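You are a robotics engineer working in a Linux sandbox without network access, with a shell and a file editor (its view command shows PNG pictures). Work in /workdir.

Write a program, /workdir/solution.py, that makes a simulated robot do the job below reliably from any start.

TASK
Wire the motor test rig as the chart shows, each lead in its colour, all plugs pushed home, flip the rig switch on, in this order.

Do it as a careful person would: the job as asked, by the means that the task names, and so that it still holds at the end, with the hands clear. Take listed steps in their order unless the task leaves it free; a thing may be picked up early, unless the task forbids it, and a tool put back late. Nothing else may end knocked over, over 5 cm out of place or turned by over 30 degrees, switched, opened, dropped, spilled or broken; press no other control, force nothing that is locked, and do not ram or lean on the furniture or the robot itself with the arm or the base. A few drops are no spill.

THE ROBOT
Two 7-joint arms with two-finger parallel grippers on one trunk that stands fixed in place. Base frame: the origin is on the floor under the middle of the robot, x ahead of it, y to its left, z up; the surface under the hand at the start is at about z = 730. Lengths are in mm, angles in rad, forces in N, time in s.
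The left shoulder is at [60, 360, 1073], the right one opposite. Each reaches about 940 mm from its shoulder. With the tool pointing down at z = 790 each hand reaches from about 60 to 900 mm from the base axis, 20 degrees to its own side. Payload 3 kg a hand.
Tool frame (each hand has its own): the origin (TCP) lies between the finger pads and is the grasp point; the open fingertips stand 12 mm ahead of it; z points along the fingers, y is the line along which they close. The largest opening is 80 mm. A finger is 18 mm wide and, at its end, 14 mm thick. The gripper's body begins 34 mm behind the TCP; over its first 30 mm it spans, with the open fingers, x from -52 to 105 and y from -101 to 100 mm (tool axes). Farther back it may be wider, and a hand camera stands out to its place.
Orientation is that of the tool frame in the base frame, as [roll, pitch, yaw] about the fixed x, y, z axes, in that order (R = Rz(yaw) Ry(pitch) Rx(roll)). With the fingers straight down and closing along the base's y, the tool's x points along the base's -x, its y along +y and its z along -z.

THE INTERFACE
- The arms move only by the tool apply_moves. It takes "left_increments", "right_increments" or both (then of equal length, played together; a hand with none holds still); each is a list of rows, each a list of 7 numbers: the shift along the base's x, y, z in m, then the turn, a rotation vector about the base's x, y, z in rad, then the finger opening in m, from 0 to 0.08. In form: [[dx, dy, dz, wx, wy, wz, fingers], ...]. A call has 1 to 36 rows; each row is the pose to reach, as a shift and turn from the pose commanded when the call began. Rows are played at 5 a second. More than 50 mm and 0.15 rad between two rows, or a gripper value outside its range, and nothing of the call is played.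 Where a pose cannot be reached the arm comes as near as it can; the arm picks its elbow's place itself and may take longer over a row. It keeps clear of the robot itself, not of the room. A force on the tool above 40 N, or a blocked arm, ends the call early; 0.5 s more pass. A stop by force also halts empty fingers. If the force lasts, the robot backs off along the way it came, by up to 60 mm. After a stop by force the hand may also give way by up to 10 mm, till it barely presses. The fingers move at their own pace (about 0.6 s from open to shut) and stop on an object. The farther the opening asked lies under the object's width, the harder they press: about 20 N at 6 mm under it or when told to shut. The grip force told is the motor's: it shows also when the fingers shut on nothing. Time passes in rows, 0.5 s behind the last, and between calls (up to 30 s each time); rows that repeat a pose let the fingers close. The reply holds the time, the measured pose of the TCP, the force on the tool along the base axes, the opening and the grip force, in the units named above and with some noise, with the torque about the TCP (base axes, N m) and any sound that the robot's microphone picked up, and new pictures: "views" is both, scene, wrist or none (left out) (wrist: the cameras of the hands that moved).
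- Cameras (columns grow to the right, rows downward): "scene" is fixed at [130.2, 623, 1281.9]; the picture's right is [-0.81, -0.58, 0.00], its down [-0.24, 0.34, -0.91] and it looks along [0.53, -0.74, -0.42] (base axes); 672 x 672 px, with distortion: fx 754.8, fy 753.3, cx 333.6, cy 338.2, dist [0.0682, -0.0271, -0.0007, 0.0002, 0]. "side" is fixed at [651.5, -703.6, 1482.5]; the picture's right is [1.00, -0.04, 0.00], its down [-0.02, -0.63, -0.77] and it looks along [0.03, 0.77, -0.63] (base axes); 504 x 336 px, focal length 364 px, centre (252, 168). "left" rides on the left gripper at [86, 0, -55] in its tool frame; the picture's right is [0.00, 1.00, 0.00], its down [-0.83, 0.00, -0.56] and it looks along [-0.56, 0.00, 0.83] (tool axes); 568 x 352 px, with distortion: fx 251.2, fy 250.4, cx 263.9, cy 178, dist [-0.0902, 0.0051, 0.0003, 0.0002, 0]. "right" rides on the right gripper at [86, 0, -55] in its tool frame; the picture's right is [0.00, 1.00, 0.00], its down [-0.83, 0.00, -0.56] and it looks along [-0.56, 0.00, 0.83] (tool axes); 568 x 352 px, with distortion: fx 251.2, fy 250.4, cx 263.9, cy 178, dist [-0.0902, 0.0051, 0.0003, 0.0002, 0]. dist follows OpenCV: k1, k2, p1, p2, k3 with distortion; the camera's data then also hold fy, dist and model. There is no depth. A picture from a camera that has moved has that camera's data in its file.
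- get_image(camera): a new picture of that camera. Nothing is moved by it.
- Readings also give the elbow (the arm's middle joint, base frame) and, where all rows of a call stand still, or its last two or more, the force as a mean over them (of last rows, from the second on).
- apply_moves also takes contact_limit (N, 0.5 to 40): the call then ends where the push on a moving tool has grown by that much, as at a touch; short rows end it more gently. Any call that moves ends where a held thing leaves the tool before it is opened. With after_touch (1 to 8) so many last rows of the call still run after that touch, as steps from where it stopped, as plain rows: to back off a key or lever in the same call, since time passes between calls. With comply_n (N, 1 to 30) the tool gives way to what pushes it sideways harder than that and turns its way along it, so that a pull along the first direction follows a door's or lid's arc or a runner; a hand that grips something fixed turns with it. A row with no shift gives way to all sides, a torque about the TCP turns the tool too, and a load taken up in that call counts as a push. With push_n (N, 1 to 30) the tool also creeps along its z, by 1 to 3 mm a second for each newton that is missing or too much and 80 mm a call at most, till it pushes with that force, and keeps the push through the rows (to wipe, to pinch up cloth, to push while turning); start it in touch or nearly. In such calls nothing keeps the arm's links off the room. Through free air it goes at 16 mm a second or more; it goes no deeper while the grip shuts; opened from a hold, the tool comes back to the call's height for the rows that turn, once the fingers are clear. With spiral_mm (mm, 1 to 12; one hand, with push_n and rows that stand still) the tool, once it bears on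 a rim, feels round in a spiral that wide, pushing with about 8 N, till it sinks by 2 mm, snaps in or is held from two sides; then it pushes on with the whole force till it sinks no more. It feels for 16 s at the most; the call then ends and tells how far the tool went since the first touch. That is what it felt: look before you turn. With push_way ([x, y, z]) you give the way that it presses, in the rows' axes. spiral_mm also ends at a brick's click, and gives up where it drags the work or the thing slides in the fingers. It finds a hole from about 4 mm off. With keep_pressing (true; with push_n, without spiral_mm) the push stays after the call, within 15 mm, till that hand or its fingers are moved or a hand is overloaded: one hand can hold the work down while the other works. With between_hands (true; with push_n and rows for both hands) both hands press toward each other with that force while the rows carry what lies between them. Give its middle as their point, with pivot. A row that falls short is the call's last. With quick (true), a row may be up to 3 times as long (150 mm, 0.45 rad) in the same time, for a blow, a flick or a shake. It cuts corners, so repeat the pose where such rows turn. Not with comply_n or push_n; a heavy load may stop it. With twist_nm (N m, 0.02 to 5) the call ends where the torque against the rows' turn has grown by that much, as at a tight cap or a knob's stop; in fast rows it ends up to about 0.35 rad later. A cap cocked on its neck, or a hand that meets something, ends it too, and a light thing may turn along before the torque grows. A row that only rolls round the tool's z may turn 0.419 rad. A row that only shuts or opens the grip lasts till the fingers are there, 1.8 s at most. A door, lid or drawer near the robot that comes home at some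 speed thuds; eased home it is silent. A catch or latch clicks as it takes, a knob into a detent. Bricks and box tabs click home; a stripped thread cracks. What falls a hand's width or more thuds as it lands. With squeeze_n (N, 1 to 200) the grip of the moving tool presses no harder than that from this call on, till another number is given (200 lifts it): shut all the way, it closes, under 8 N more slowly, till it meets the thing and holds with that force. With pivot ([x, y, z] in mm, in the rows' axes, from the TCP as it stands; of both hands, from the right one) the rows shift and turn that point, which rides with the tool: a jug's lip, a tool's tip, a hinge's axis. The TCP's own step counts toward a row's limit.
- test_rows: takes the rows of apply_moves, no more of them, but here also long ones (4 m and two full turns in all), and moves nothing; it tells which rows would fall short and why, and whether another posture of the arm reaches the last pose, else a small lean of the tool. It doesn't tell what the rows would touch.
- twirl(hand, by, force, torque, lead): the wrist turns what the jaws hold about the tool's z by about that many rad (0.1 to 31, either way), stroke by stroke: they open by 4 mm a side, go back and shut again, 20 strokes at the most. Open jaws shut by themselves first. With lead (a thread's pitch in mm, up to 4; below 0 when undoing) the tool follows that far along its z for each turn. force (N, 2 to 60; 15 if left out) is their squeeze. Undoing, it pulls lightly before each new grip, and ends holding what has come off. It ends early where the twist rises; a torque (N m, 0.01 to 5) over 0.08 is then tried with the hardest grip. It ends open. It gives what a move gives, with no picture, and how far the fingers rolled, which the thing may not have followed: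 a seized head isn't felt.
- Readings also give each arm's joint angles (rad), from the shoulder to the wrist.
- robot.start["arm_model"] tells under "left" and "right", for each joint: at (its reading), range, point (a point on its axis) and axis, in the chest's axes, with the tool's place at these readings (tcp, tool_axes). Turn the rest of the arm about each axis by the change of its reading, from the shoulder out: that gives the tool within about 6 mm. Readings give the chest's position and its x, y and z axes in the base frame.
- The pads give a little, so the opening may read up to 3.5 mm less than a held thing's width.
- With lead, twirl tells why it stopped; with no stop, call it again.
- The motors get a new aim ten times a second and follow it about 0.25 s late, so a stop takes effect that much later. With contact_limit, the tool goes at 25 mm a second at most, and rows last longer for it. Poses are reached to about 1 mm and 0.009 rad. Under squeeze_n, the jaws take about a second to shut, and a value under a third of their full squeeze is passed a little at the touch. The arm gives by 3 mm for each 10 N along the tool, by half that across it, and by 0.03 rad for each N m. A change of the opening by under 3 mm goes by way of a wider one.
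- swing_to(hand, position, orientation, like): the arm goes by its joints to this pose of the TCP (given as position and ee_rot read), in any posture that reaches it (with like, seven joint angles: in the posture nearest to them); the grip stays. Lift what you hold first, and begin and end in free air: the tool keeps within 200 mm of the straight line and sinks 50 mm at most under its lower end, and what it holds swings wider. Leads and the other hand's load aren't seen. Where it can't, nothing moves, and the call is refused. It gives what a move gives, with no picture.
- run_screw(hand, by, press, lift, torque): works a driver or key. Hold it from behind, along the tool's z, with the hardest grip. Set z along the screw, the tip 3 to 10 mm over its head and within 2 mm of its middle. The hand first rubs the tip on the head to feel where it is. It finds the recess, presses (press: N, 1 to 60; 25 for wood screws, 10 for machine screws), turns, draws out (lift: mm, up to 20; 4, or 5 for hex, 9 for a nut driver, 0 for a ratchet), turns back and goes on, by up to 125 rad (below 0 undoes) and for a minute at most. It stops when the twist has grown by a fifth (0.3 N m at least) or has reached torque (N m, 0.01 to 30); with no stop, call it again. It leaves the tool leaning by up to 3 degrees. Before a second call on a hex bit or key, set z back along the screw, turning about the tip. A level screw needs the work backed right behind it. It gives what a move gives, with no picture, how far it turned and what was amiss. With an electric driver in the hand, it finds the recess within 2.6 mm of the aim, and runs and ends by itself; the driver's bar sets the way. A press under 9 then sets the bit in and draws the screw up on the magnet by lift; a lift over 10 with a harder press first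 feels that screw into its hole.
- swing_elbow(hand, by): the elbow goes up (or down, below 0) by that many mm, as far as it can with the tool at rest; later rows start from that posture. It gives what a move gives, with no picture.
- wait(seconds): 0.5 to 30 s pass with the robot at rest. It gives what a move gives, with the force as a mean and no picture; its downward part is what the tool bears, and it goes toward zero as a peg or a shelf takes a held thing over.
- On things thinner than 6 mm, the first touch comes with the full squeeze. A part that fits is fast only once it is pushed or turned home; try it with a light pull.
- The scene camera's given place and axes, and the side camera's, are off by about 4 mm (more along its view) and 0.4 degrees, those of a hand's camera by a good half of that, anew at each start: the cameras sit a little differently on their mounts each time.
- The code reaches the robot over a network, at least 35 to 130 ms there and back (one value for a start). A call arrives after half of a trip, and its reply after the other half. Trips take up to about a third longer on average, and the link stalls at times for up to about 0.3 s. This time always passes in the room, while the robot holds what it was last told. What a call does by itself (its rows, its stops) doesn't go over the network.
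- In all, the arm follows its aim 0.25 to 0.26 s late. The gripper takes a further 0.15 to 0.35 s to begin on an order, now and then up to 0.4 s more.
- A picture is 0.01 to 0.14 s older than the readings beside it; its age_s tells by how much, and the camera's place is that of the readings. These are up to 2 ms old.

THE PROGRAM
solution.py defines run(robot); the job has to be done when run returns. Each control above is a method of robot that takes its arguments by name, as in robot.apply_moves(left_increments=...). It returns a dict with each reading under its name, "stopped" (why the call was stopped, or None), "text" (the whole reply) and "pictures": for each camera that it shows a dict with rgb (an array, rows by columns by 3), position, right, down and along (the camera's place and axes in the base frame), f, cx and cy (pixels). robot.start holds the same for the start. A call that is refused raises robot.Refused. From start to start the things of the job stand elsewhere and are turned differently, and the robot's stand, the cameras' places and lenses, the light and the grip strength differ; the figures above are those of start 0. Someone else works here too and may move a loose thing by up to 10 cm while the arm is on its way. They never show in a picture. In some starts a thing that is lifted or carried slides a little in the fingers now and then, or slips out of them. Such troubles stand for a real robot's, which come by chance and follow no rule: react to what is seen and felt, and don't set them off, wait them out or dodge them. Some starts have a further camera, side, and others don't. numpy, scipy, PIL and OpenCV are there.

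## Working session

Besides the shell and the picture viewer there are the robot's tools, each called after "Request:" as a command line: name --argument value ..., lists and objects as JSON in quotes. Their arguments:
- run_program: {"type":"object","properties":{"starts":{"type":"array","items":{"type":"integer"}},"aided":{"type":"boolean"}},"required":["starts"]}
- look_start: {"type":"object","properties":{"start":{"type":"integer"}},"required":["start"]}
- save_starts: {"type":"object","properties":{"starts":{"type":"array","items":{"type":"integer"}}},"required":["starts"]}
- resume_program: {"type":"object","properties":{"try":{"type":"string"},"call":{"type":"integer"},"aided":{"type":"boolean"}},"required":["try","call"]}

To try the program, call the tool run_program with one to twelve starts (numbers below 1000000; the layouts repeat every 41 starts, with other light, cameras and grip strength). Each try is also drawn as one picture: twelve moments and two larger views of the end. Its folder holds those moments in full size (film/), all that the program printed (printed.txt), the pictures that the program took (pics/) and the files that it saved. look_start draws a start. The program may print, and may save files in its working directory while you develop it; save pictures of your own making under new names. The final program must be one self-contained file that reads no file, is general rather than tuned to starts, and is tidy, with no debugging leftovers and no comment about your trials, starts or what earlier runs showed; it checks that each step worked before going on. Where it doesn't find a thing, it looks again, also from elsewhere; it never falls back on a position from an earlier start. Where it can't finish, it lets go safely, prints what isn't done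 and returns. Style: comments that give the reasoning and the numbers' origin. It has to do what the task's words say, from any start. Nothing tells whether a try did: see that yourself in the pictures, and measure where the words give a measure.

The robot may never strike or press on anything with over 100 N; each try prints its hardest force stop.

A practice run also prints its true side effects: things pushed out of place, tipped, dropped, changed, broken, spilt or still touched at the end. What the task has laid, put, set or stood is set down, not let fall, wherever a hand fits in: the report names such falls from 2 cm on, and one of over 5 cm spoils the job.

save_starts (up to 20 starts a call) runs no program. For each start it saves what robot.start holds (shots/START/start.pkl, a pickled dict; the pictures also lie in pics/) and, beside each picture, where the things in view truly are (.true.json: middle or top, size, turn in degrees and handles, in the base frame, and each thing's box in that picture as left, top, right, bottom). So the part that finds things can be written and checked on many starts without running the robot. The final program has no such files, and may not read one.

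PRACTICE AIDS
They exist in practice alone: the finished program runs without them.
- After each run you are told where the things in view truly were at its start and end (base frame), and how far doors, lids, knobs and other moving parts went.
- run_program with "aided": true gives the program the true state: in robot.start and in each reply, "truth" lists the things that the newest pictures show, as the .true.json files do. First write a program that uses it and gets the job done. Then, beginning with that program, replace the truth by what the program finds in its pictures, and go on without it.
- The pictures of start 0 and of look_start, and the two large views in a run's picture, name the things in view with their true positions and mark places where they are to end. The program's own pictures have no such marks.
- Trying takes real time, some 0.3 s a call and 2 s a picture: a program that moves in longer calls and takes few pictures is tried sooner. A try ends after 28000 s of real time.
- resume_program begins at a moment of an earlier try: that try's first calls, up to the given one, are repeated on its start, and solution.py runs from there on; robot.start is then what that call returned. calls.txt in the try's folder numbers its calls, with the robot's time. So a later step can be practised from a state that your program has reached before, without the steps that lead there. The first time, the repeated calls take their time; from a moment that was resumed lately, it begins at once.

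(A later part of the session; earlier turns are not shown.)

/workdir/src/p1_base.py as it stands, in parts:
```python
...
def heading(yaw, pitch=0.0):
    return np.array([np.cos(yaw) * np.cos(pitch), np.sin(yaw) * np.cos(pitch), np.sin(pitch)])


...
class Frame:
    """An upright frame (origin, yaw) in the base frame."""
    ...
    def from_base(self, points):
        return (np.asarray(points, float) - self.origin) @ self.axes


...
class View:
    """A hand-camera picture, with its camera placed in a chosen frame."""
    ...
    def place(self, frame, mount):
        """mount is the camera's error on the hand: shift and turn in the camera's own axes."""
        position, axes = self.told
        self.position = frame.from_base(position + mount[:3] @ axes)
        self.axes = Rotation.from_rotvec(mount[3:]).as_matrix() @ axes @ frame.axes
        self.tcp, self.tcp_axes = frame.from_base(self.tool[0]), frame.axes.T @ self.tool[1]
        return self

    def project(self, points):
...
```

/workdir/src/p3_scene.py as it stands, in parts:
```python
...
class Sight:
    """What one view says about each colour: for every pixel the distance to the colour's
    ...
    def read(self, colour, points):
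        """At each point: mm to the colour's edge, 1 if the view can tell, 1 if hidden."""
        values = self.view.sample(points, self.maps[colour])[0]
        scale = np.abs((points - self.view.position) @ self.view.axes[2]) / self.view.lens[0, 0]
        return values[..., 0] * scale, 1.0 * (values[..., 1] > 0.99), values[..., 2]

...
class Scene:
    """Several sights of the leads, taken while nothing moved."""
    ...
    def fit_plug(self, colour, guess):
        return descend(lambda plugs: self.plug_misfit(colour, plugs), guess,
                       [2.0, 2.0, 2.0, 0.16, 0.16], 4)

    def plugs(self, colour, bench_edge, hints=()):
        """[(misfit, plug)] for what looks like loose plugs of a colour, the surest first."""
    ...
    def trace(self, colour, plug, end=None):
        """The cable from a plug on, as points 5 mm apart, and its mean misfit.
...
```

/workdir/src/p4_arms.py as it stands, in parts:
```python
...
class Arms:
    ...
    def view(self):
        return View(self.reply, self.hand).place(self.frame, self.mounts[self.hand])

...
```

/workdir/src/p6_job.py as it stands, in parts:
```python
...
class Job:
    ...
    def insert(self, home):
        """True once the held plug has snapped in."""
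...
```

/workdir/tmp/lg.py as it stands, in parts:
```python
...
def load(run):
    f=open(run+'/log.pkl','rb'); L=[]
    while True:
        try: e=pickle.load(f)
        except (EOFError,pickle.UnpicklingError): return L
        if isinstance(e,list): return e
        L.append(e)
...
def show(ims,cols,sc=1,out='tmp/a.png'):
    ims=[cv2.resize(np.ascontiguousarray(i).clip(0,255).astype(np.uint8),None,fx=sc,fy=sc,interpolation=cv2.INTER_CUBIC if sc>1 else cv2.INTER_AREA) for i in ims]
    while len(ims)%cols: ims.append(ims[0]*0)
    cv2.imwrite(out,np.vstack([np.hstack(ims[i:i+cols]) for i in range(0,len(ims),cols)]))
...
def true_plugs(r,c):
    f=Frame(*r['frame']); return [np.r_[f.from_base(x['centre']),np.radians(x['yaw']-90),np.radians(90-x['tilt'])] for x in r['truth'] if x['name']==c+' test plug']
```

Request:
run_program --starts '[25,13,3,38]' --aided true

```text
start 25: the program ran to its end; ended at 952 s after 339 calls; force stops 0; side effects: none; picture: runs/012_start25/film.png
truly, at the start (base frame, mm): red test lead middle [589.0, 127.0, 733.0]; red test plug middle [687.0, 138.0, 736.0], turned 83.0 degrees; red test plug middle [681.0, 92.0, 736.0], turned 83.0 degrees; black test lead middle [532.0, -7.0, 733.0]; black test plug middle [622.0, 32.0, 736.0], turned 102.0 degrees; black test plug middle [631.0, -12.0, 736.0], turned 99.0 degrees; green test lead middle [546.0, -73.0, 733.0]; green test plug middle [644.0, -63.0, 736.0], turned 85.0 degrees; green test plug middle [639.0, -108.0, 736.0], turned 82.0 degrees; yellow test lead middle [584.0, -184.0, 733.0]; yellow test plug middle [673.0, -143.0, 736.0], turned 101.0 degrees; yellow test plug middle [682.0, -188.0, 736.0], turned 101.0 degrees; blue test lead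 middle [569.0, -257.0, 733.0]; blue test plug middle [665.0, -238.0, 736.0], turned 87.0 degrees; blue test plug middle [663.0, -284.0, 736.0], turned 87.0 degrees; rig switch middle [770.0, 107.0, 813.0], slid to 0.0 (shut 0.0, open 10.0)
truly, at the end (base frame, mm): red test lead middle [622.0, 66.0, 762.0]; red test plug middle [712.0, 120.0, 783.0], turned 90.0 degrees; red test plug middle [712.0, 21.0, 783.0], turned 90.0 degrees; black test lead middle [623.0, 39.0, 760.0]; black test plug middle [712.0, 84.0, 783.0], turned 90.0 degrees; black test plug middle [712.0, -15.0, 783.0], turned 90.0 degrees; green test lead middle [623.0, -178.0, 759.0]; green test plug middle [712.0, -127.0, 783.0], turned 90.0 degrees; green test plug middle [712.0, -222.0, 783.0], turned 90.0 degrees; yellow test lead middle [627.0, -118.0, 759.0]; yellow test plug middle [712.0, -55.0, 783.0], turned 90.0 degrees; yellow test plug middle [712.0, -186.0, 783.0], turned 90.0 degrees; blue test lead middle [629.0, -173.0, 766.0]; blue test plug middle [712.0, -91.0, 783.0], turned 90.0 degrees; blue test plug middle [712.0, -258.0, 783.0], turned 91.0 degrees; rig switch middle [770.0, 97.0, 813.0], slid to 10.0 (shut 0.0, open 10.0)
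truly, parts that move: rig switch slides from 0 (shut) to 10 (open) mm: 0 at the start, 0 to 10 on the way, 10 at the end
knob 166.2
Done: all five leads are wired as the chart shows, and the rig is on.

start 13: the program ran to its end; ended at 4886 s after 1463 calls; force stops 0; side effects: none; picture: runs/012_start13/film.png
truly, at the start (base frame, mm): red test lead middle [554.0, 188.0, 734.0]; red test plug middle [616.0, 257.0, 736.0], turned -30.0 degrees; red test plug middle [639.0, 221.0, 737.0], turned -80.0 degrees; black test lead middle [538.0, 211.0, 735.0]; black test plug middle [618.0, 173.0, 737.0], turned -113.0 degrees; black test plug middle [587.0, 125.0, 736.0], turned -150.0 degrees; green test lead middle [449.0, 40.0, 733.0]; green test plug middle [545.0, 64.0, 736.0], turned 91.0 degrees; green test plug middle [545.0, 18.0, 736.0], turned 91.0 degrees; yellow test lead middle [540.0, -69.0, 733.0]; yellow test plug middle [632.0, -103.0, 736.0], turned 56.0 degrees; yellow test plug middle [606.0, -141.0, 736.0], turned 56.0 degrees; blue test lead middle [418.0, -121.0, 733.0]; blue test plug middle [516.0, -119.0, 736.0], turned 78.0 degrees; blue test plug middle [506.0, -164.0, 736.0], turned 78.0 degrees; rig switch middle [720.0, 157.0, 813.0], slid to 0.0 (shut 0.0, open 10.0)
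truly, at the end (base frame, mm): red test lead middle [354.0, 247.0, 655.0]; red test plug middle [349.0, 250.0, 496.0], turned 175.0 degrees; red test plug middle [460.0, 249.0, 736.0], turned -174.0 degrees; black test lead middle [572.0, 86.0, 762.0]; black test plug middle [662.0, 134.0, 783.0], turned 90.0 degrees; black test plug middle [662.0, 35.0, 783.0], turned 90.0 degrees; green test lead middle [573.0, -128.0, 760.0]; green test plug middle [662.0, -77.0, 783.0], turned 90.0 degrees; green test plug middle [662.0, -172.0, 783.0], turned 90.0 degrees; yellow test lead middle [577.0, -68.0, 759.0]; yellow test plug middle [662.0, -5.0, 783.0], turned 90.0 degrees; yellow test plug middle [663.0, -136.0, 783.0], turned 90.0 degrees; blue test lead middle [579.0, -124.0, 766.0]; blue test plug middle [662.0, -41.0, 783.0], turned 90.0 degrees; blue test plug middle [663.0, -208.0, 783.0], turned 90.0 degrees; rig switch middle [720.0, 157.0, 813.0], slid to 0.0 (shut 0.0, open 10.0)
truly, parts that move: rig switch slides from 0 (shut) to 10 (open) mm: 0 at the start, 0 to 0 on the way, 0 at the end
Stopped: the rows must be a list of 1 to 36 entries
Not done: no plug is home in battery +, controller +; the rig isn't switched on.

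start 3: the program ran to its end; ended at 1606 s after 540 calls; force stops 0; side effects: none; picture: runs/012_start3/film.png
truly, at the start (base frame, mm): red test lead middle [666.0, 291.0, 733.0]; red test plug middle [767.0, 286.0, 736.0], turned 64.0 degrees; red test plug middle [747.0, 245.0, 736.0], turned 64.0 degrees; black test lead middle [500.0, 37.0, 733.0]; black test plug middle [578.0, 97.0, 736.0], turned 115.0 degrees; black test plug middle [597.0, 55.0, 736.0], turned 115.0 degrees; green test lead middle [519.0, -22.0, 733.0]; green test plug middle [611.0, 15.0, 736.0], turned 98.0 degrees; green test plug middle [617.0, -31.0, 736.0], turned 98.0 degrees; yellow test lead middle [492.0, -94.0, 733.0]; yellow test plug middle [588.0, -77.0, 736.0], turned 87.0 degrees; yellow test plug middle [585.0, -123.0, 736.0], turned 87.0 degrees; blue test lead middle [468.0, -205.0, 733.0]; blue test plug middle [561.0, -176.0, 736.0], turned 94.0 degrees; blue test plug middle [564.0, -222.0, 736.0], turned 94.0 degrees; rig switch middle [770.0, 157.0, 813.0], slid to 0.0 (shut 0.0, open 10.0)
truly, at the end (base frame, mm): red test lead middle [623.0, 132.0, 765.0]; red test plug middle [712.0, 71.0, 783.0], turned -90.0 degrees; red test plug middle [712.0, 170.0, 783.0], turned -90.0 degrees; black test lead middle [628.0, 99.0, 762.0]; black test plug middle [712.0, 35.0, 783.0], turned -90.0 degrees; black test plug middle [712.0, 134.0, 783.0], turned 90.0 degrees; green test lead middle [623.0, -127.0, 759.0]; green test plug middle [713.0, -77.0, 783.0], turned 90.0 degrees; green test plug middle [713.0, -172.0, 783.0], turned 90.0 degrees; yellow test lead middle [627.0, -67.0, 759.0]; yellow test plug middle [712.0, -5.0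, 783.0], turned 90.0 degrees; yellow test plug middle [712.0, -136.0, 783.0], turned 90.0 degrees; blue test lead middle [631.0, -124.0, 761.0]; blue test plug middle [712.0, -41.0, 783.0], turned 90.0 degrees; blue test plug middle [713.0, -208.0, 783.0], turned 90.0 degrees; rig switch middle [770.0, 147.0, 813.0], slid to 10.0 (shut 0.0, open 10.0)
truly, parts that move: rig switch slides from 0 (shut) to 10 (open) mm: 0 at the start, 0 to 10 on the way, 10 at the end
knob 166.18823529411765
Done: all five leads are wired as the chart shows, and the rig is on.

start 38: the program ran to its end; ended at 1288 s after 442 calls; force stops 0; side effects: none; picture: runs/012_start38/film.png
truly, at the start (base frame, mm): red test lead middle [475.0, 41.0, 746.0]; red test plug middle [542.0, 113.0, 736.0], turned 9.0 degrees; red test plug middle [566.0, 65.0, 736.0], turned -164.0 degrees; black test lead middle [499.0, 10.0, 734.0]; black test plug middle [598.0, 15.0, 736.0], turned 81.0 degrees; black test plug middle [589.0, -30.0, 736.0], turned 82.0 degrees; green test lead middle [499.0, -163.0, 733.0]; green test plug middle [584.0, -112.0, 736.0], turned 107.0 degrees; green test plug middle [598.0, -156.0, 736.0], turned 107.0 degrees; yellow test lead middle [514.0, -238.0, 734.0]; yellow test plug middle [608.0, -212.0, 736.0], turned 91.0 degrees; yellow test plug middle [609.0, -258.0, 736.0], turned 91.0 degrees; blue test lead middle [423.0, -302.0, 733.0]; blue test plug middle [511.0, -259.0, 736.0], turned 103.0 degrees; blue test plug middle [522.0, -304.0, 736.0], turned 103.0 degrees; rig switch middle [720.0, 57.0, 813.0], slid to 0.0 (shut 0.0, open 10.0)
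truly, at the end (base frame, mm): red test lead middle [573.0, 19.0, 763.0]; red test plug middle [662.0, -29.0, 783.0], turned -90.0 degrees; red test plug middle [663.0, 70.0, 783.0], turned -90.0 degrees; black test lead middle [573.0, -18.0, 759.0]; black test plug middle [662.0, 34.0, 783.0], turned 90.0 degrees; black test plug middle [662.0, -65.0, 783.0], turned 90.0 degrees; green test lead middle [573.0, -229.0, 759.0]; green test plug middle [662.0, -177.0, 783.0], turned 90.0 degrees; green test plug middle [662.0, -272.0, 783.0], turned 90.0 degrees; yellow test lead middle [577.0, -168.0, 758.0]; yellow test plug middle [662.0, -105.0, 783.0], turned 90.0 degrees; yellow test plug middle [662.0, -236.0, 783.0], turned 90.0 degrees; blue test lead middle [579.0, -223.0, 766.0]; blue test plug middle [662.0, -141.0, 783.0], turned 90.0 degrees; blue test plug middle [662.0, -308.0, 783.0], turned 90.0 degrees; rig switch middle [720.0, 47.0, 813.0], slid to 10.0 (shut 0.0, open 10.0)
truly, parts that move: rig switch slides from 0 (shut) to 10 (open) mm: 0 at the start, 0 to 10 on the way, 10 at the end
knob 166.19447396386823
Done: all five leads are wired as the chart shows, and the rig is on.
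```

```bash
cd /workdir; ls -la --time-style=full-iso runs/012_start*/dev.txt; echo; head -60 runs/012_start13/dev.txt | cut -c1-170; echo; grep -n "FAILED\|LOST\|NOT IN\|jam\|no plan\|not there\|None$\|move \|gaps" runs/012_start{3,25,38}/dev.txt | sed 's/np.float64//g' | cut -c10-190
```

```text
-rw-r--r-- 1 agent agent 14343 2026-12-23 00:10:29.099926769 +0000 runs/012_start13/dev.txt
-rw-r--r-- 1 agent agent  6265 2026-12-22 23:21:40.905795820 +0000 runs/012_start25/dev.txt
-rw-r--r-- 1 agent agent 11605 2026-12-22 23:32:25.007796322 +0000 runs/012_start3/dev.txt
-rw-r--r-- 1 agent agent  9871 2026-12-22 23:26:57.595791670 +0000 runs/012_start38/dev.txt

bench 730.4 [670.19875025 -18.86219235 730.40213949]
  note red None
  note black (array([0.18, 0.25, 0.95]), [[-84.5, 145.1, 5.5, -1.0], [-54.6, 190.8, 5.5, -0.4]])
  note yellow (array([0.13, 0.14, 0.84]), [[-65.4, -122.6, 5.8, -0.6], [-39.6, -84.5, 5.5, -0.6]])
  note blue (array([0.09, 0.1 , 0.92]), [[-166.4, -146.1, 5.5, -0.2], [-156.4, -101.3, 5.5, -0.2]])
  note green (array([0.11, 0.12, 1.11]), [[-128.5, 81.7, 5.2, 0.0], [-127.5, 35.8, 5.2, -0.0]])
  note red (array([0.1 , 0.1 , 0.92]), [[-55.7, 272.7, 5.5, 1.0], [-34.1, 238.4, 5.8, 0.2]])
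  note black (array([0.22, 0.29, 0.88]), [[-84.0, 145.1, 5.5, -1.0], [-54.9, 191.2, 5.5, -0.4]])
  note yellow (array([0.13, 0.13, 0.82]), [[-65.6, -122.0, 5.5, -0.6], [-40.1, -83.9, 5.8, -0.6]])
  note blue (array([0.1 , 0.1 , 1.78]), [[-156.4, -101.1, 5.5, -0.2], [-166.2, -146.0, 5.8, -0.2]])
  note green (array([0.09, 0.09, 1.09]), [[-127.5, 36.0, 5.5, 0.0], [-128.5, 82.0, 5.2, 0.0]])
  note blue (array([0.11, 0.11, 0.86]), [[-165.9, -146.6, 6.0, -0.2], [-156.0, -101.7, 5.8, -0.2]])
133.9 move blue left 0.82 36 [-290.8  -72.1   12.7   -2.9    0. ] [-342.  -240.    14.7   -1.6    0. ]
  take [-0.2  0.6 -0.  -0.  -0. ] 2.1
  note yellow (array([0.15, 0.16, 0.84]), [[-39.1, -84.3, 6.0, -0.6], [-64.9, -122.4, 5.8, -0.6]])
196.3 move yellow right 0.39 30 [-180.3  -15.6   12.7    1.     0. ] [-342.  -120.    14.7    1.6    0. ]
  take [ 0.1  0.2  0.1  0.  -0. ] 2.6
  note green (array([0.09, 0.1 , 1.06]), [[-128.2, 35.7, 5.5, 0.0], [-129.0, 81.5, 5.5, -0.0]])
246.4 move green right 0.28 31 [-287.5   59.1   12.7    1.5    0. ] [-342.     0.    14.7    1.6    0. ]
  take [ 0.1  0.1 -0.5  0.  -0. ] 2.5
  note red (array([0.11, 0.11, 0.92]), [[-56.0, 272.4, 5.5, 1.0], [-34.5, 238.3, 6.5, 0.2]])
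302.4 move red right 0.77 30 [-168.9  167.8   12.7    2.4    0. ] [-342.   255.    14.7    1.6    0. ]
  take [-0.1  0.2 -0.4 -0.  -0. ] 2.3
  note black (array([0.17, 0.2 , 0.89]), [[-74.2, 183.2, 5.8, -0.0], [-86.6, 145.4, 5.5, -0.8]])
363.2 move black left 1.81 43 [-165.3  223.4   12.7    5.7    0. ] [-342.   120.    14.7   -1.6    0. ]
  take [-0.7  0.1 -0.4  0.  -0. ] 3.0
  note red None
  note black None
  note yellow (array([0.11, 0.11, 0.79]), [[-192.8, -156.2, 5.5, -0.0], [-192.5, -89.7, 5.5, -0.0]])
  note blue (array([0.08, 0.12, 1.15]), [[-172.5, -262.2, 6.0, 0.0], [-223.0, -180.5, 5.5, 0.4]])
  note green (array([0.09, 0.11, 1.05]), [[-186.0, -33.5, 5.5, 0.0], [-187.2, 33.8, 5.5, 0.1]])
  note red None
  note black (array([0.28, 0.29, 2.01]), [[-261.6, 47.1, 5.5, -0.7], [-168.2, 125.8, 5.2, -0.2]])
  note yellow (array([0.13, 0.15, 2.64]), [[-192.2, -89.8, 5.8, -0.0], [-192.8, -156.3, 6.0, 0.0]])
  note blue (array([0.13, 0.13, 1.71]), [[-224.2, -180.5, 6.2, 0.4], [-172.5, -261.8, 6.8, 0.0]])
  note green (array([0.1 , 0.11, 1.95]), [[-186.2, -33.5, 5.5, -0.0], [-187.4, 33.6, 5.5, 0.1]])
  note red None
  note black (array([0.26, 0.27, 1.6 ]), [[-167.8, 125.7, 5.0, -0.2], [-260.9, 47.1, 5.5, -0.6]])
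  note yellow (array([0.11, 0.11, 0.69]), [[-192.5, -156.5, 5.5, -0.0], [-192.2, -90.0, 5.5, -0.0]])
  note blue (array([0.1 , 0.11, 0.97]), [[-172.2, -262.8, 5.8, -0.0], [-223.5, -180.8, 5.8, 0.4]])
  note green (array([0.08, 0.1 , 0.96]), [[-185.8, -33.8, 5.5, -0.0], [-187.1, 33.4, 5.5, 0.1]])
  note blue (array([0.1 , 0.11, 0.83]), [[-172.2, -262.8, 6.0, 0.0], [-222.4, -180.9, 5.5, 0.4]])
524.7 move blue left 0.46 30 [-335.1 -275.1   12.7   -0.9    0. ] [-342.  -255.    14.7   -1.6    0. ]
  take [ 0.2  0.9  0.5 -0.  -0. ] 2.2
  note black (array([0.14, 0.22, 1.62]), [[-167.3, 125.1, 5.5, -0.2], [-261.5, 47.5, 5.5, -0.6]])
585.3 move black left 0.7 24 [-295.2  175.    12.7   -0.6    0. ] [-342.   120.    14.7   -1.6    0. ]
  take [-0.7  0.4  0.2 -0.   0. ] 2.7
  note yellow (array([0.13, 0.15, 0.62]), [[-191.8, -90.5, 5.8, -0.0], [-192.8, -156.7, 6.2, 0.0]])
637.2 move yellow left 0.41 31 [-342.4 -125.6   12.7    4.9    0. ] [-342.  -120.    14.7   -1.6    0. ]
  take [-0.3  0.1 -0.5 -0.   0. ] 2.6
  note green (array([0.09, 0.09, 0.87]), [[-186.0, -33.8, 5.8, 0.0], [-186.6, 33.1, 5.5, 0.1]])
686.9 move green left 0.22 30 [-342.    -6.2   12.7   -1.4    0. ] [-342.     0.    14.7   -1.6    0. ]
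  take [ 0.6  0.1  0.4 -0.   0. ] 2.5
  LOST stopped in row 4 (left hand): the held thing left the tool; the commanded pose is now the measured one 0.1
  note green (array([0.09, 0.1 , 2.4 ]), [[-247.9, -43.9, 5.5, -0.1], [-249.4, 31.1, 5.5, 0.1]])
717.7 move green left 0.91 43 [-361.2   15.3   55.6   -3.1    0. ] [-342.     0.    14.7   -1.6    0. ]
  take [-0.2 -0.5 -0.5 -0.  -0. ] 0.0
FAILED
  note red None
  note black (array([0.27, 0.28, 2.09]), [[-168.1, 109.6, 5.2, -0.3], [-225.1, 55.2, 5.2, -0.5]])

start3/dev.txt:2:  note red None
start3/dev.txt:7:  note red None
start3/dev.txt:12:  note red None
start3/dev.txt:18:171.2 move black left 0.42 31 [-279.2   28.2   12.7    5.2    0. ] [-327.   255.    14.7   -1.6    0. ]
start3/dev.txt:21:224.0 move green left 0.3 30 [-265.7  -11.5   12.7    4.7    0. ] [-342.   120.    14.7   -1.6    0. ]
start3/dev.txt:24:283.1 move yellow right 0.36 30 [-290.6  -70.8   12.7    1.6    0. ] [-342.     0.    14.7    1.6    0. ]
start3/dev.txt:27:332.8 move blue right 0.86 37 [-292.4 -211.    12.7    3.     0. ] [-342.  -120.    14.7    1.6    0. ]
start3/dev.txt:29:  note red None
start3/dev.txt:34:  note red None
start3/dev.txt:39:  note red None
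start3/dev.txt:45:490.4 move black left 1.14 26 [-320.6  279.    12.7    3.9    0. ] [-327.   255.    14.7   -1.6    0. ]
start3/dev.txt:47:  note red None
start3/dev.txt:52:  note red None
start3/dev.txt:57:  note red None
start3/dev.txt:58:  note black None
start3/dev.txt:63:643.2 move black left 1.12 41 [-295.4  218.5   12.7   -3.1    0. ] [-327.   255.    14.7   -1.6    0. ]
start3/dev.txt:65:  note red None
start3/dev.txt:70:  note red None
start3/dev.txt:75:  note red None
start3/dev.txt:83:  LOST stopped in row 8 (right hand): the held thing left the tool; the commanded pose is now the measured one 0.1
start3/dev.txt:84:  NOT IN None [-132.98 -117.08   91.99    0.     -0.31] stopped in row 8 (right hand): the held thing left the tool; the commanded pose is now the measured one
start3/dev.txt:92:  take [ 0.6  0.   4.5 -0.  -0. ] FAILED
start3/dev.txt:94:901.3 move yellow left 1.2 6 [-154.4  -63.2   12.7   -1.2    0. ] [-175.   -46.5   15.7   -1.6    0. ]
start3/dev.txt:111:  note black None
start3/dev.txt:112:  note red None
start3/dev.txt:115:  note red None
start3/dev.txt:126:  no plan black [(1.31), (1.32)]
start3/dev.txt:128:1208.0 move black right 1.43 5 [-199.7  194.1   15.2    1.7    0. ] [-175.   -91.5   15.7   -1.6    0. ]
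start3/dev.txt:136:  no plan red []
start3/dev.txt:138:1320.4 move red left 1.29 31 [-118.5  322.7   12.7    1.2    0. ] [-342.    30.    14.7   -1.6    0. ]
start3/dev.txt:160:gaps {0: (-0.5), 2: (-0.5), 1: (1.0), 3: (0.5), 4: (-0.75), 7: (-1.25), 5: (1.25), 9: (1.0), 6: (-0.75), 8: (-0.25)}
start3/dev.txt:162:  switch [ 51.1 185.2  92.8   0.    0.3] [-0.1, 1.5, 0.8] None
start25/dev.txt:8:92.7 move red left 0.49 30 [-195.5  205.5   12.7    4.4    0. ] [-342.   255.    14.7   -1.6    0. ]
start25/dev.txt:11:147.5 move blue right 0.5 30 [-214.  -184.5   12.7    1.4    0. ] [-312.  -255.    14.7    1.6    0. ]
start25/dev.txt:14:196.5 move black right 0.39 31 [-252.5   52.3   12.7    1.7    0. ] [-342.   120.    14.7    1.6    0. ]
start25/dev.txt:17:250.4 move yellow right 0.42 30 [-198.  -125.9   12.7    1.8    0. ] [-342.  -120.    14.7    1.6    0. ]
start25/dev.txt:20:313.7 move green right 0.16 31 [-239.     3.5   12.7    1.5    0. ] [-342.     0.    14.7    1.6    0. ]
start25/dev.txt:24:  note yellow None
start25/dev.txt:27:  note red None
start25/dev.txt:41:  jam [-3.63  0.07  1.29 -0.   -0.01]
start25/dev.txt:47:  jam [-3.59 -0.15  1.35 -0.   -0.  ]
start25/dev.txt:89:gaps {0: (0.0), 2: (-0.25), 1: (0.25), 3: (0.25), 4: (-0.25), 7: (-0.75), 5: (0.5), 9: (0.0), 6: (-0.25), 8: (0.0)}
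start25/dev.txt:91:  switch [ 49.5 185.1  92.5  -0.    0.3] [0.4, 1.8, -0.8] None
start38/dev.txt:8:100.8 move green right 0.33 32 [-234.7  -57.2   12.7    1.6    0. ] [-342.     0.    14.7    1.6    0. ]
start38/dev.txt:11:152.2 move red right 0.95 36 [-237.4  133.9   47.5    0.5    0. ] [-342.   255.    14.7    1.6    0. ]
start38/dev.txt:14:201.7 move black right 0.3 31 [-235.8  136.7   12.7    1.4    0. ] [-342.   120.    14.7    1.6    0. ]
start38/dev.txt:17:252.2 move blue right 1.3 33 [-305.3 -182.5   12.7    1.1    0. ] [-287.  -255.    14.7    1.6    0. ]
start38/dev.txt:20:305.3 move yellow left 0.58 30 [-247.1 -112.9   12.7   -1.7    0. ] [-342.  -120.    14.7   -1.6    0. ]
start38/dev.txt:23:  note black None
start38/dev.txt:27:  note red None
start38/dev.txt:32:  note red None
start38/dev.txt:38:461.3 move red right 0.55 31 [-336.1  225.5   12.7    2.3    0. ] [-342.   255.    14.7    1.6    0. ]
start38/dev.txt:40:FAILED
start38/dev.txt:42:496.9 move red right 0.51 32 [-339.   229.2   12.7    2.1    0. ] [-342.   255.    14.7    1.6    0. ]
start38/dev.txt:44:FAILED
start38/dev.txt:45:  note red None
start38/dev.txt:46:  note black None
start38/dev.txt:56:597.6 move red left 0.61 30 [-332.7  221.4   12.7   -0.6    0. ] [-342.   255.    14.7   -1.6    0. ]
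start38/dev.txt:58:FAILED
start38/dev.txt:60:625.4 move red left 0.49 30 [-333.2  220.4   12.7   -0.7    0. ] [-342.   255.    14.7   -1.6    0. ]
start38/dev.txt:62:FAILED
start38/dev.txt:63:  note red None
start38/dev.txt:64:  note black None
start38/dev.txt:70:  note yellow None
start38/dev.txt:73:  note red None
start38/dev.txt:78:  note black None
start38/dev.txt:80:  note black None
start38/dev.txt:138:gaps {0: (-0.75), 2: (-0.75), 1: (0.0), 3: (0.25), 4: (-1.0), 7: (-1.25), 5: (0.75), 9: (0.5), 6: (-1.0), 8: (-0.5)}
start38/dev.txt:140:  switch [ 50.2 185.8  93.3   0.    0.3] [-0.3, 1.4, -0.3] None
```

View /workdir/runs/012_start13/film.png

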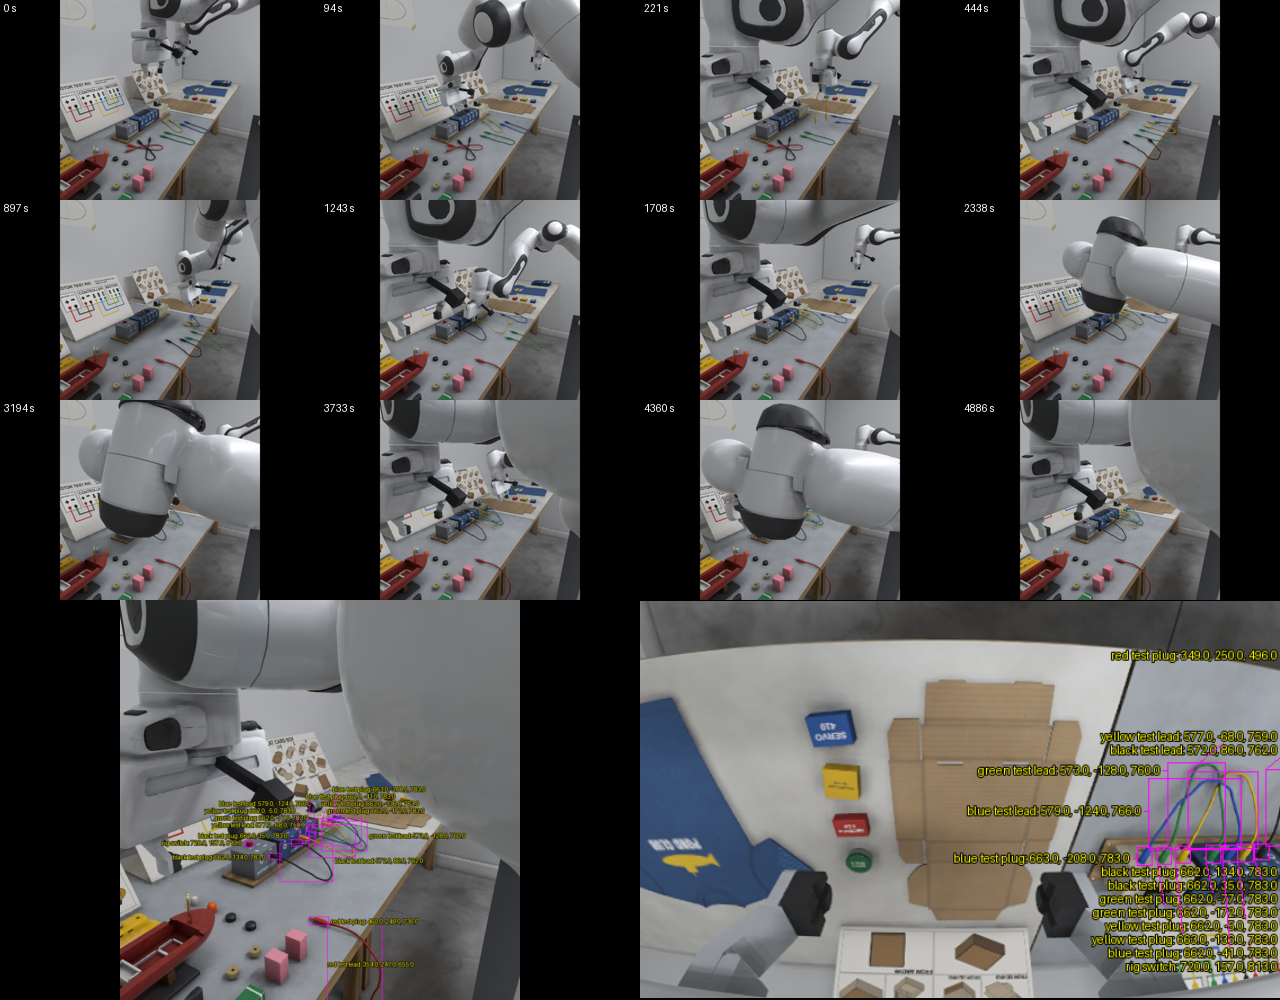

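```bash
cd /workdir && cat > tmp/tr.py <<'E'
import sys; sys.path.insert(0,'tmp')
from lg import *
L=load(sys.argv[1]); lo,hi=map(float,sys.argv[3].split(',')); last=None
for r in L:
    if 'truth' in r and lo<=r['t']<=hi:
        f=Frame(*r['frame']); h=r['hand']
        s=[(f.from_base(x['centre']).round().astype(int).tolist(),int(x['yaw']-90),x.get('tilt')) for c in sys.argv[2].split(',') for x in r['truth'] if x['name']==c+' test plug']
        if s!=last: print(r['t'],'<'.join([s for s in r['stack'] if s not in('play','run','call','<listcomp>','<module>')][:2]),f.from_base(r[h+'_position']).round(),s)
        last=s
E
python tmp/tr.py runs/012_start13 red,black 300,420; python tmp/lg.py runs/012_start13 "" 3 0.8 t298,420
```

```text
300.9 move<travel [-134.  218.  154.] [([-55, 276, 6], -120, 90), ([-32, 240, 7], -170, 95), ([-53, 192, 7], -203, 95), ([-84, 143, 6], -240, 89)]
323.3 hold<take [-169.  168.   12.] [([-58, 271, 6], -122, 90), ([-38, 239, 7], -167, 96), ([-53, 192, 7], -196, 96), ([-84, 143, 6], -240, 88)]
333.2 move<move_lead [-170.  168.  247.] [([-143, 144, 84], -132, 3), ([-190, 185, 76], -131, 2), ([-72, 184, 7], -181, 94), ([-86, 143, 6], -229, 90)]
336.6 move<move_lead [-142.  255.  220.] [([-141, 226, 51], -180, 4), ([-136, 303, 58], -180, 7), ([-72, 184, 7], -181, 94), ([-86, 143, 6], -229, 90)]
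340.6 move<move_lead [-327.  254.   70.] [([-186, 230, 9], -176, 87), ([-181, 296, 6], -175, 89), ([-72, 184, 7], -181, 95), ([-86, 143, 6], -229, 90)]
343.4 move<move_lead [-342.  255.   14.] [([-189, 228, 6], -175, 91), ([-183, 296, 6], -175, 90), ([-72, 184, 7], -181, 95), ([-86, 143, 6], -229, 90)]
345.0 hold<let_go [-342.  255.   14.] [([-189, 228, 6], -175, 91), ([-183, 296, 6], -175, 90), ([-72, 184, 7], -181, 94), ([-86, 143, 6], -229, 90)]
377.3 hold<take [-166.  223.   13.] [([-189, 238, 8], -212, 88), ([-182, 292, 6], -215, 90), ([-72, 184, 7], -182, 94), ([-86, 144, 6], -228, 90)]
389.8 move<move_lead [-164.  224.  310.] [([-186, 238, 305], -213, 88), ([-195, 291, 22], -68, 19), ([-182, 234, 98], 59, 3), ([-126, 198, 209], 60, 11)]
392.9 move<move_lead [-81. 120. 286.] [([-82, 146, 280], -268, 89), ([-145, 265, 19], -103, 33), ([-64, 123, 76], 6, 9), ([-80, 77, 183], 4, 10)]
398.1 move<move_lead [-323.  120.   88.] [([-323, 146, 82], -269, 90), ([-161, 273, 6], -145, 90), ([-164, 131, 5], -6, 90), ([-262, 60, 15], -9, 52)]
401.7 move<move_lead [-341.  121.   14.] [([-342, 148, 10], -270, 91), ([-164, 262, 6], -193, 90), ([-165, 126, 6], -7, 90), ([-260, 47, 6], -37, 90)]
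403.9 hold<let_go [-341.  121.   14.] [([-326, 337, -216], 84, 26), ([-205, 264, 6], 13, 87), ([-166, 126, 6], -12, 90), ([-260, 47, 6], -38, 90)]
405.1 hold<move_lead [-341.  121.   14.] [([-340, 273, -233], 83, 9), ([-208, 266, 6], -259, 87), ([-166, 126, 6], -12, 90), ([-260, 47, 6], -38, 90)]
410.7 move<rise [-343.  120.  141.] [([-322, 268, -234], 85, 10), ([-211, 267, 6], -267, 87), ([-166, 126, 6], -12, 90), ([-260, 47, 6], -38, 90)]
414.6 move<travel [-58. 286. 152.] [([-322, 267, -234], 85, 10), ([-211, 267, 6], -264, 87), ([-166, 126, 6], -12, 90), ([-260, 47, 6], -38, 90)]
```

View /workdir/tmp/a.png

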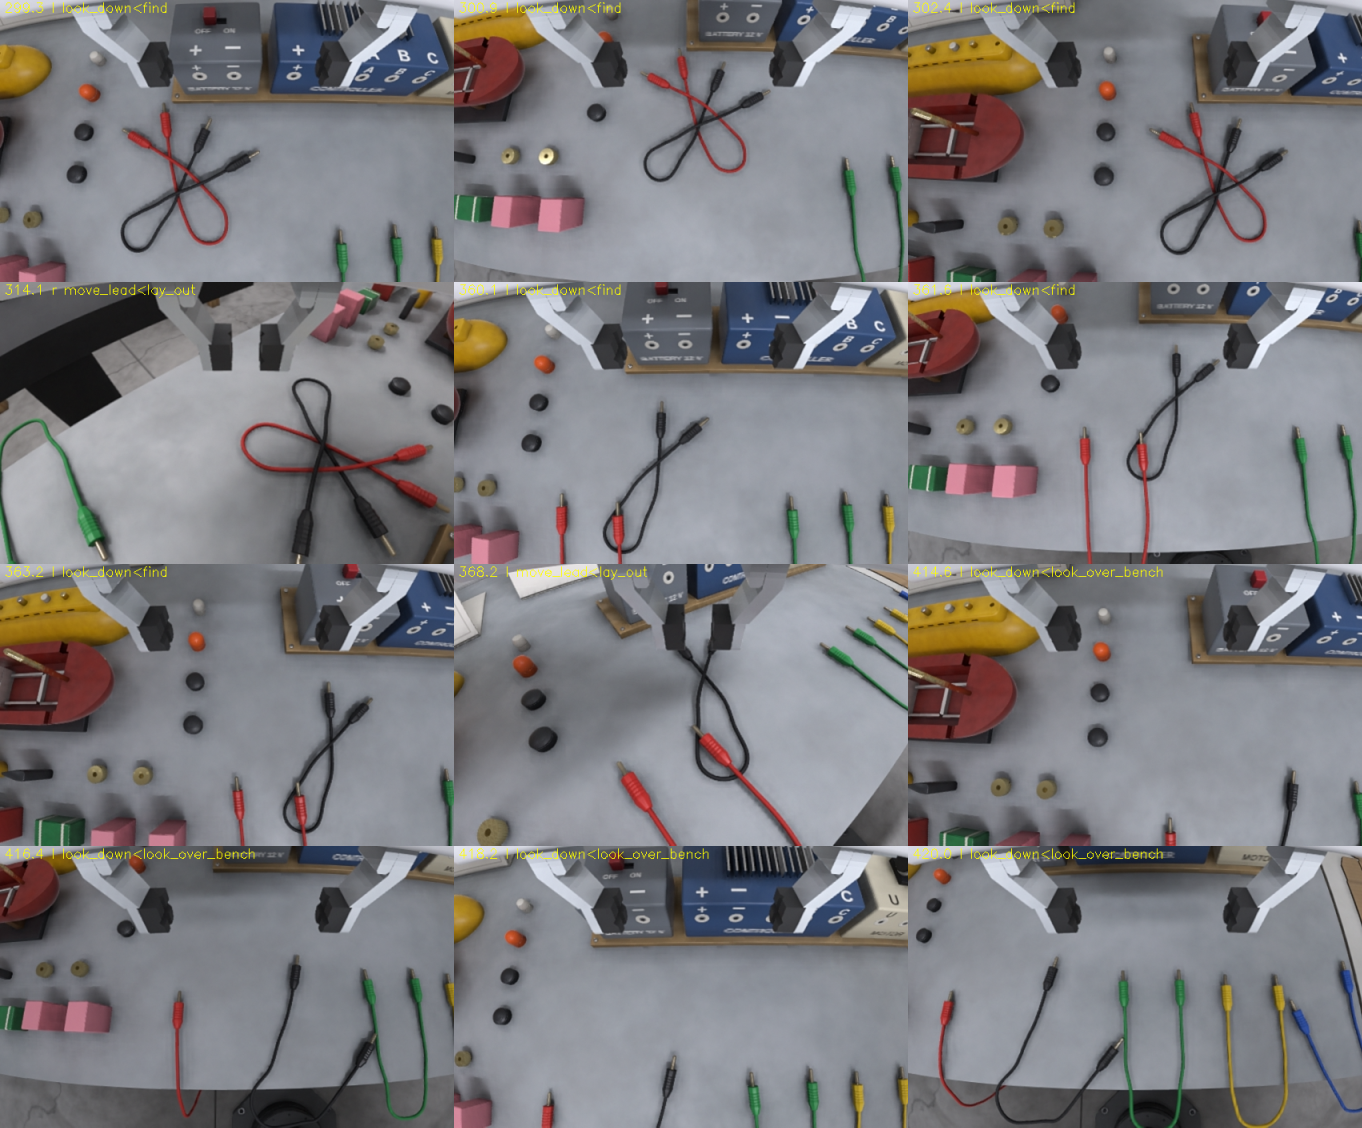

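```bash
cd /workdir && cat > tmp/groups.py <<'E'
import sys; sys.path.insert(0,'tmp')
from lg import *
from p6_job import *
def groups(L):
    """[(kind, [replies])] consecutive look_down pictures"""
    G=[]; last=None
    for r in L:
        if 'look_down' not in r['stack']:
            last=None; continue
        if not (r.get('pictures') and r['hand'] in r['pictures']): continue
        kind='survey' if ('survey' in r['stack'] or 'measure_bench' in r['stack']) else 'find'
        if last!=kind or (kind=='find' and len(G[-1][1])==3) or (kind=='survey' and 'look_over_bench' in r['stack'] and sum('look_over_bench' in q['stack'] for q in G[-1][1])==7): G.append((kind,[]))
        G[-1][1].append(r); last=kind
    return G
def alltruth(R,c):
    out=[]
    for r in R:
        for p in true_plugs(r,c):
            if all(np.linalg.norm(p[:3]-q[:3])>3 for q in out): out.append(p)
    return out
def lastframe(L): return L[-1]['frame'],L[-1]['mounts']
def scene_of(R,L):
    f,m=lastframe(L); return Scene(Sight(View(r,r['hand']).place(Frame(*f),m[r['hand']])) for r in R)
if __name__=='__main__':
    for spec in sys.argv[1:]:
        run,t,cs=spec.split(':'); L=load('runs/'+run)
        kind,R=min(groups(L),key=lambda g:abs(g[1][-1]['t']-float(t)))
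        sc=scene_of(R,L)
        for c in cs.split(','):
            T=alltruth(R,c); P=sc.plugs(c,-300)
            print(run,kind,len(R),R[-1]['t'],c,'truth',[p[:3].round().tolist() for p in T])
            print('    found',[(round(m,2),p[:4].round(1).tolist()) for m,p in P[:4]])
            for p in T:
                f=min((sc.fit_plug(c,np.r_[p[:3]-3*heading(y),y,0]) for y in (p[3],p[3]+np.pi)),key=lambda f:f[1])
                print('    from truth',round(f[1],2),f[0],'views',sum(s.read(c,f[0][None,:3])[1][0] for s in sc.sights))
            if len(P)>1: print('    trace',sc.trace(c,P[0][1],P[1][1])[1])
E
python - <<'E'
import sys; sys.path.insert(0,'/workdir/tmp')
import os; os.chdir('/workdir')
from groups import *
for run in ('012_start3','012_start25','012_start38'):
    print(run,[(k[0],len(R),R[-1]['t']) for k,R in groups(load('runs/'+run)) if k=='survey'])
E
python tmp/groups.py 012_start13:90:red 012_start3:90:red 012_start3:120:red 012_start25:380:yellow 012_start25:400:red 012_start38:370:black 012_start38:400:red
```

```text
012_start3 [('s', 7, 62.7), ('s', 9, 116.9), ('s', 9, 154.5), ('s', 7, 402.5), ('s', 9, 438.2), ('s', 9, 475.0), ('s', 7, 559.2), ('s', 9, 589.9), ('s', 9, 626.8), ('s', 7, 715.2), ('s', 9, 743.6), ('s', 9, 779.5), ('s', 7, 1096.8), ('s', 9, 1121.8), ('s', 9, 1154.3)]
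012_start25 [('s', 7, 61.4), ('s', 7, 382.4), ('s', 9, 419.9), ('s', 9, 455.5)]
012_start38 [('s', 7, 62.8), ('s', 7, 374.3), ('s', 9, 406.0), ('s', 9, 443.4), ('s', 7, 541.8), ('s', 9, 579.9), ('s', 7, 666.7), ('s', 9, 697.1), ('s', 9, 733.4), ('s', 7, 772.5), ('s', 9, 804.9)]
012_start13 survey 9 116.0 red truth [[-55.0, 276.0, 6.0], [-32.0, 240.0, 7.0]]
    found [(np.float64(0.1), [-55.7, 272.7, 5.5, 1.0]), (np.float64(0.1), [-34.1, 238.4, 5.8, 0.2])]
    from truth 0.1 [-55.9 272.5   5.6   1.    0. ] views 6.0
    from truth 0.1 [-34.2 238.4   5.6   0.2   0. ] views 7.0
    trace 0.9198583855873929
012_start3 survey 9 116.9 red truth [[48.0, 305.0, 6.0], [28.0, 264.0, 6.0]]
    found [(np.float64(0.1), [45.0, 305.8, 5.8, -0.5])]
    from truth 0.11 [ 44.9 305.6   5.9  -0.5   0. ] views 6.0
    from truth 0.23 [ 24.4 264.6   5.7  -0.5   0. ] views 7.0
012_start3 survey 9 116.9 red truth [[48.0, 305.0, 6.0], [28.0, 264.0, 6.0]]
    found [(np.float64(0.1), [45.0, 305.8, 5.8, -0.5])]
    from truth 0.11 [ 44.9 305.6   5.9  -0.5   0. ] views 6.0
    from truth 0.23 [ 24.4 264.6   5.7  -0.5   0. ] views 7.0
012_start25 survey 7 382.4 yellow truth [[-190.0, -85.0, 6.0], [-194.0, -162.0, 6.0]]
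    found [(np.float64(0.11), [-196.8, -162.5, 5.5, -0.0]), (np.float64(0.11), [-192.8, -85.2, 5.5, 0.0])]
    from truth 0.12 [-192.6  -85.4    5.5    0.     0. ] views 6.0
    from truth 0.12 [-196.8 -162.5    5.5   -0.     0. ] views 4.0
    trace 6.289697026573624
012_start25 survey 7 382.4 red truth [[-193.0, 300.0, 6.0], [-183.0, 228.0, 6.0]]
    found [(np.float64(0.09), [-186.0, 227.5, 5.5, 0.0]), (np.float64(0.1), [-196.2, 300.0, 5.5, 0.0]), (np.float64(0.37), [-211.0, 364.3, 8.0, -1.5])]
    from truth 0.1 [-196.1  300.1    5.5    0.     0. ] views 4.0
    from truth 0.09 [-185.8  227.6    5.5    0.     0. ] views 4.0
    trace 0.9010057947822611
012_start38 survey 7 374.3 black truth [[-181.0, 148.0, 6.0], [-186.0, 80.0, 6.0]]
    found [(np.float64(0.2), [-184.8, 147.8, 4.8, -0.0]), (np.float64(0.22), [-190.0, 79.5, 5.0, -0.0])]
    from truth 0.2 [-184.6  147.7    4.9   -0.     0. ] views 5.0
    from truth 0.22 [-189.9   79.5    4.9   -0.     0. ] views 6.0
    trace 7.190848979073326
012_start38 survey 9 406.0 red truth [[-170.0, 266.0, 6.0], [-222.0, 326.0, 6.0]]
    found [(np.float64(0.11), [-173.4, 265.2, 5.5, 0.2]), (np.float64(0.15), [-224.5, 325.0, 5.5, 0.4])]
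    from truth 0.11 [-173.2  265.2    5.7    0.2    0. ] views 3.0
    from truth 0.15 [-224.5  324.9    5.7    0.4    0. ] views 2.0
    trace 3.994132590571172
```

```bash
cd /workdir && cat > tmp/v_tr.py <<'E'
import sys; sys.path.insert(0,'tmp')
from groups import *
ims=[]
for spec in sys.argv[1:]:
    run,t,c,idx=spec.split(':'); L=load('runs/'+run)
    kind,R=min(groups(L),key=lambda g:abs(g[1][-1]['t']-float(t))); sc=scene_of(R,L)
    P=sc.plugs(c,-300); curve=sc.trace(c,P[0][1],P[1][1] if len(P)>1 else None)[0]
    for i in map(int,idx.split(',')):
        s=sc.sights[i]; im=R[i]['pictures'][R[i]['hand']]['rgb'][:,:,::-1].copy()
        m=s.maps[c]; im[m[...,0]<0]=(255,0,255); im[m[...,1]<.5]//=2
        for u,v in s.view.project(curve): cv2.circle(im,(int(u),int(v)),1,(0,255,0),-1)
        ims.append(bgr(R[i],im=im))
show(ims,3,.8)
E
python tmp/v_tr.py 012_start25:380:yellow:1,2,3 012_start38:370:black:1,2,3 012_start38:400:red:0,1,5 012_start3:117:red:0,7,8
```

```text
(no output)
```

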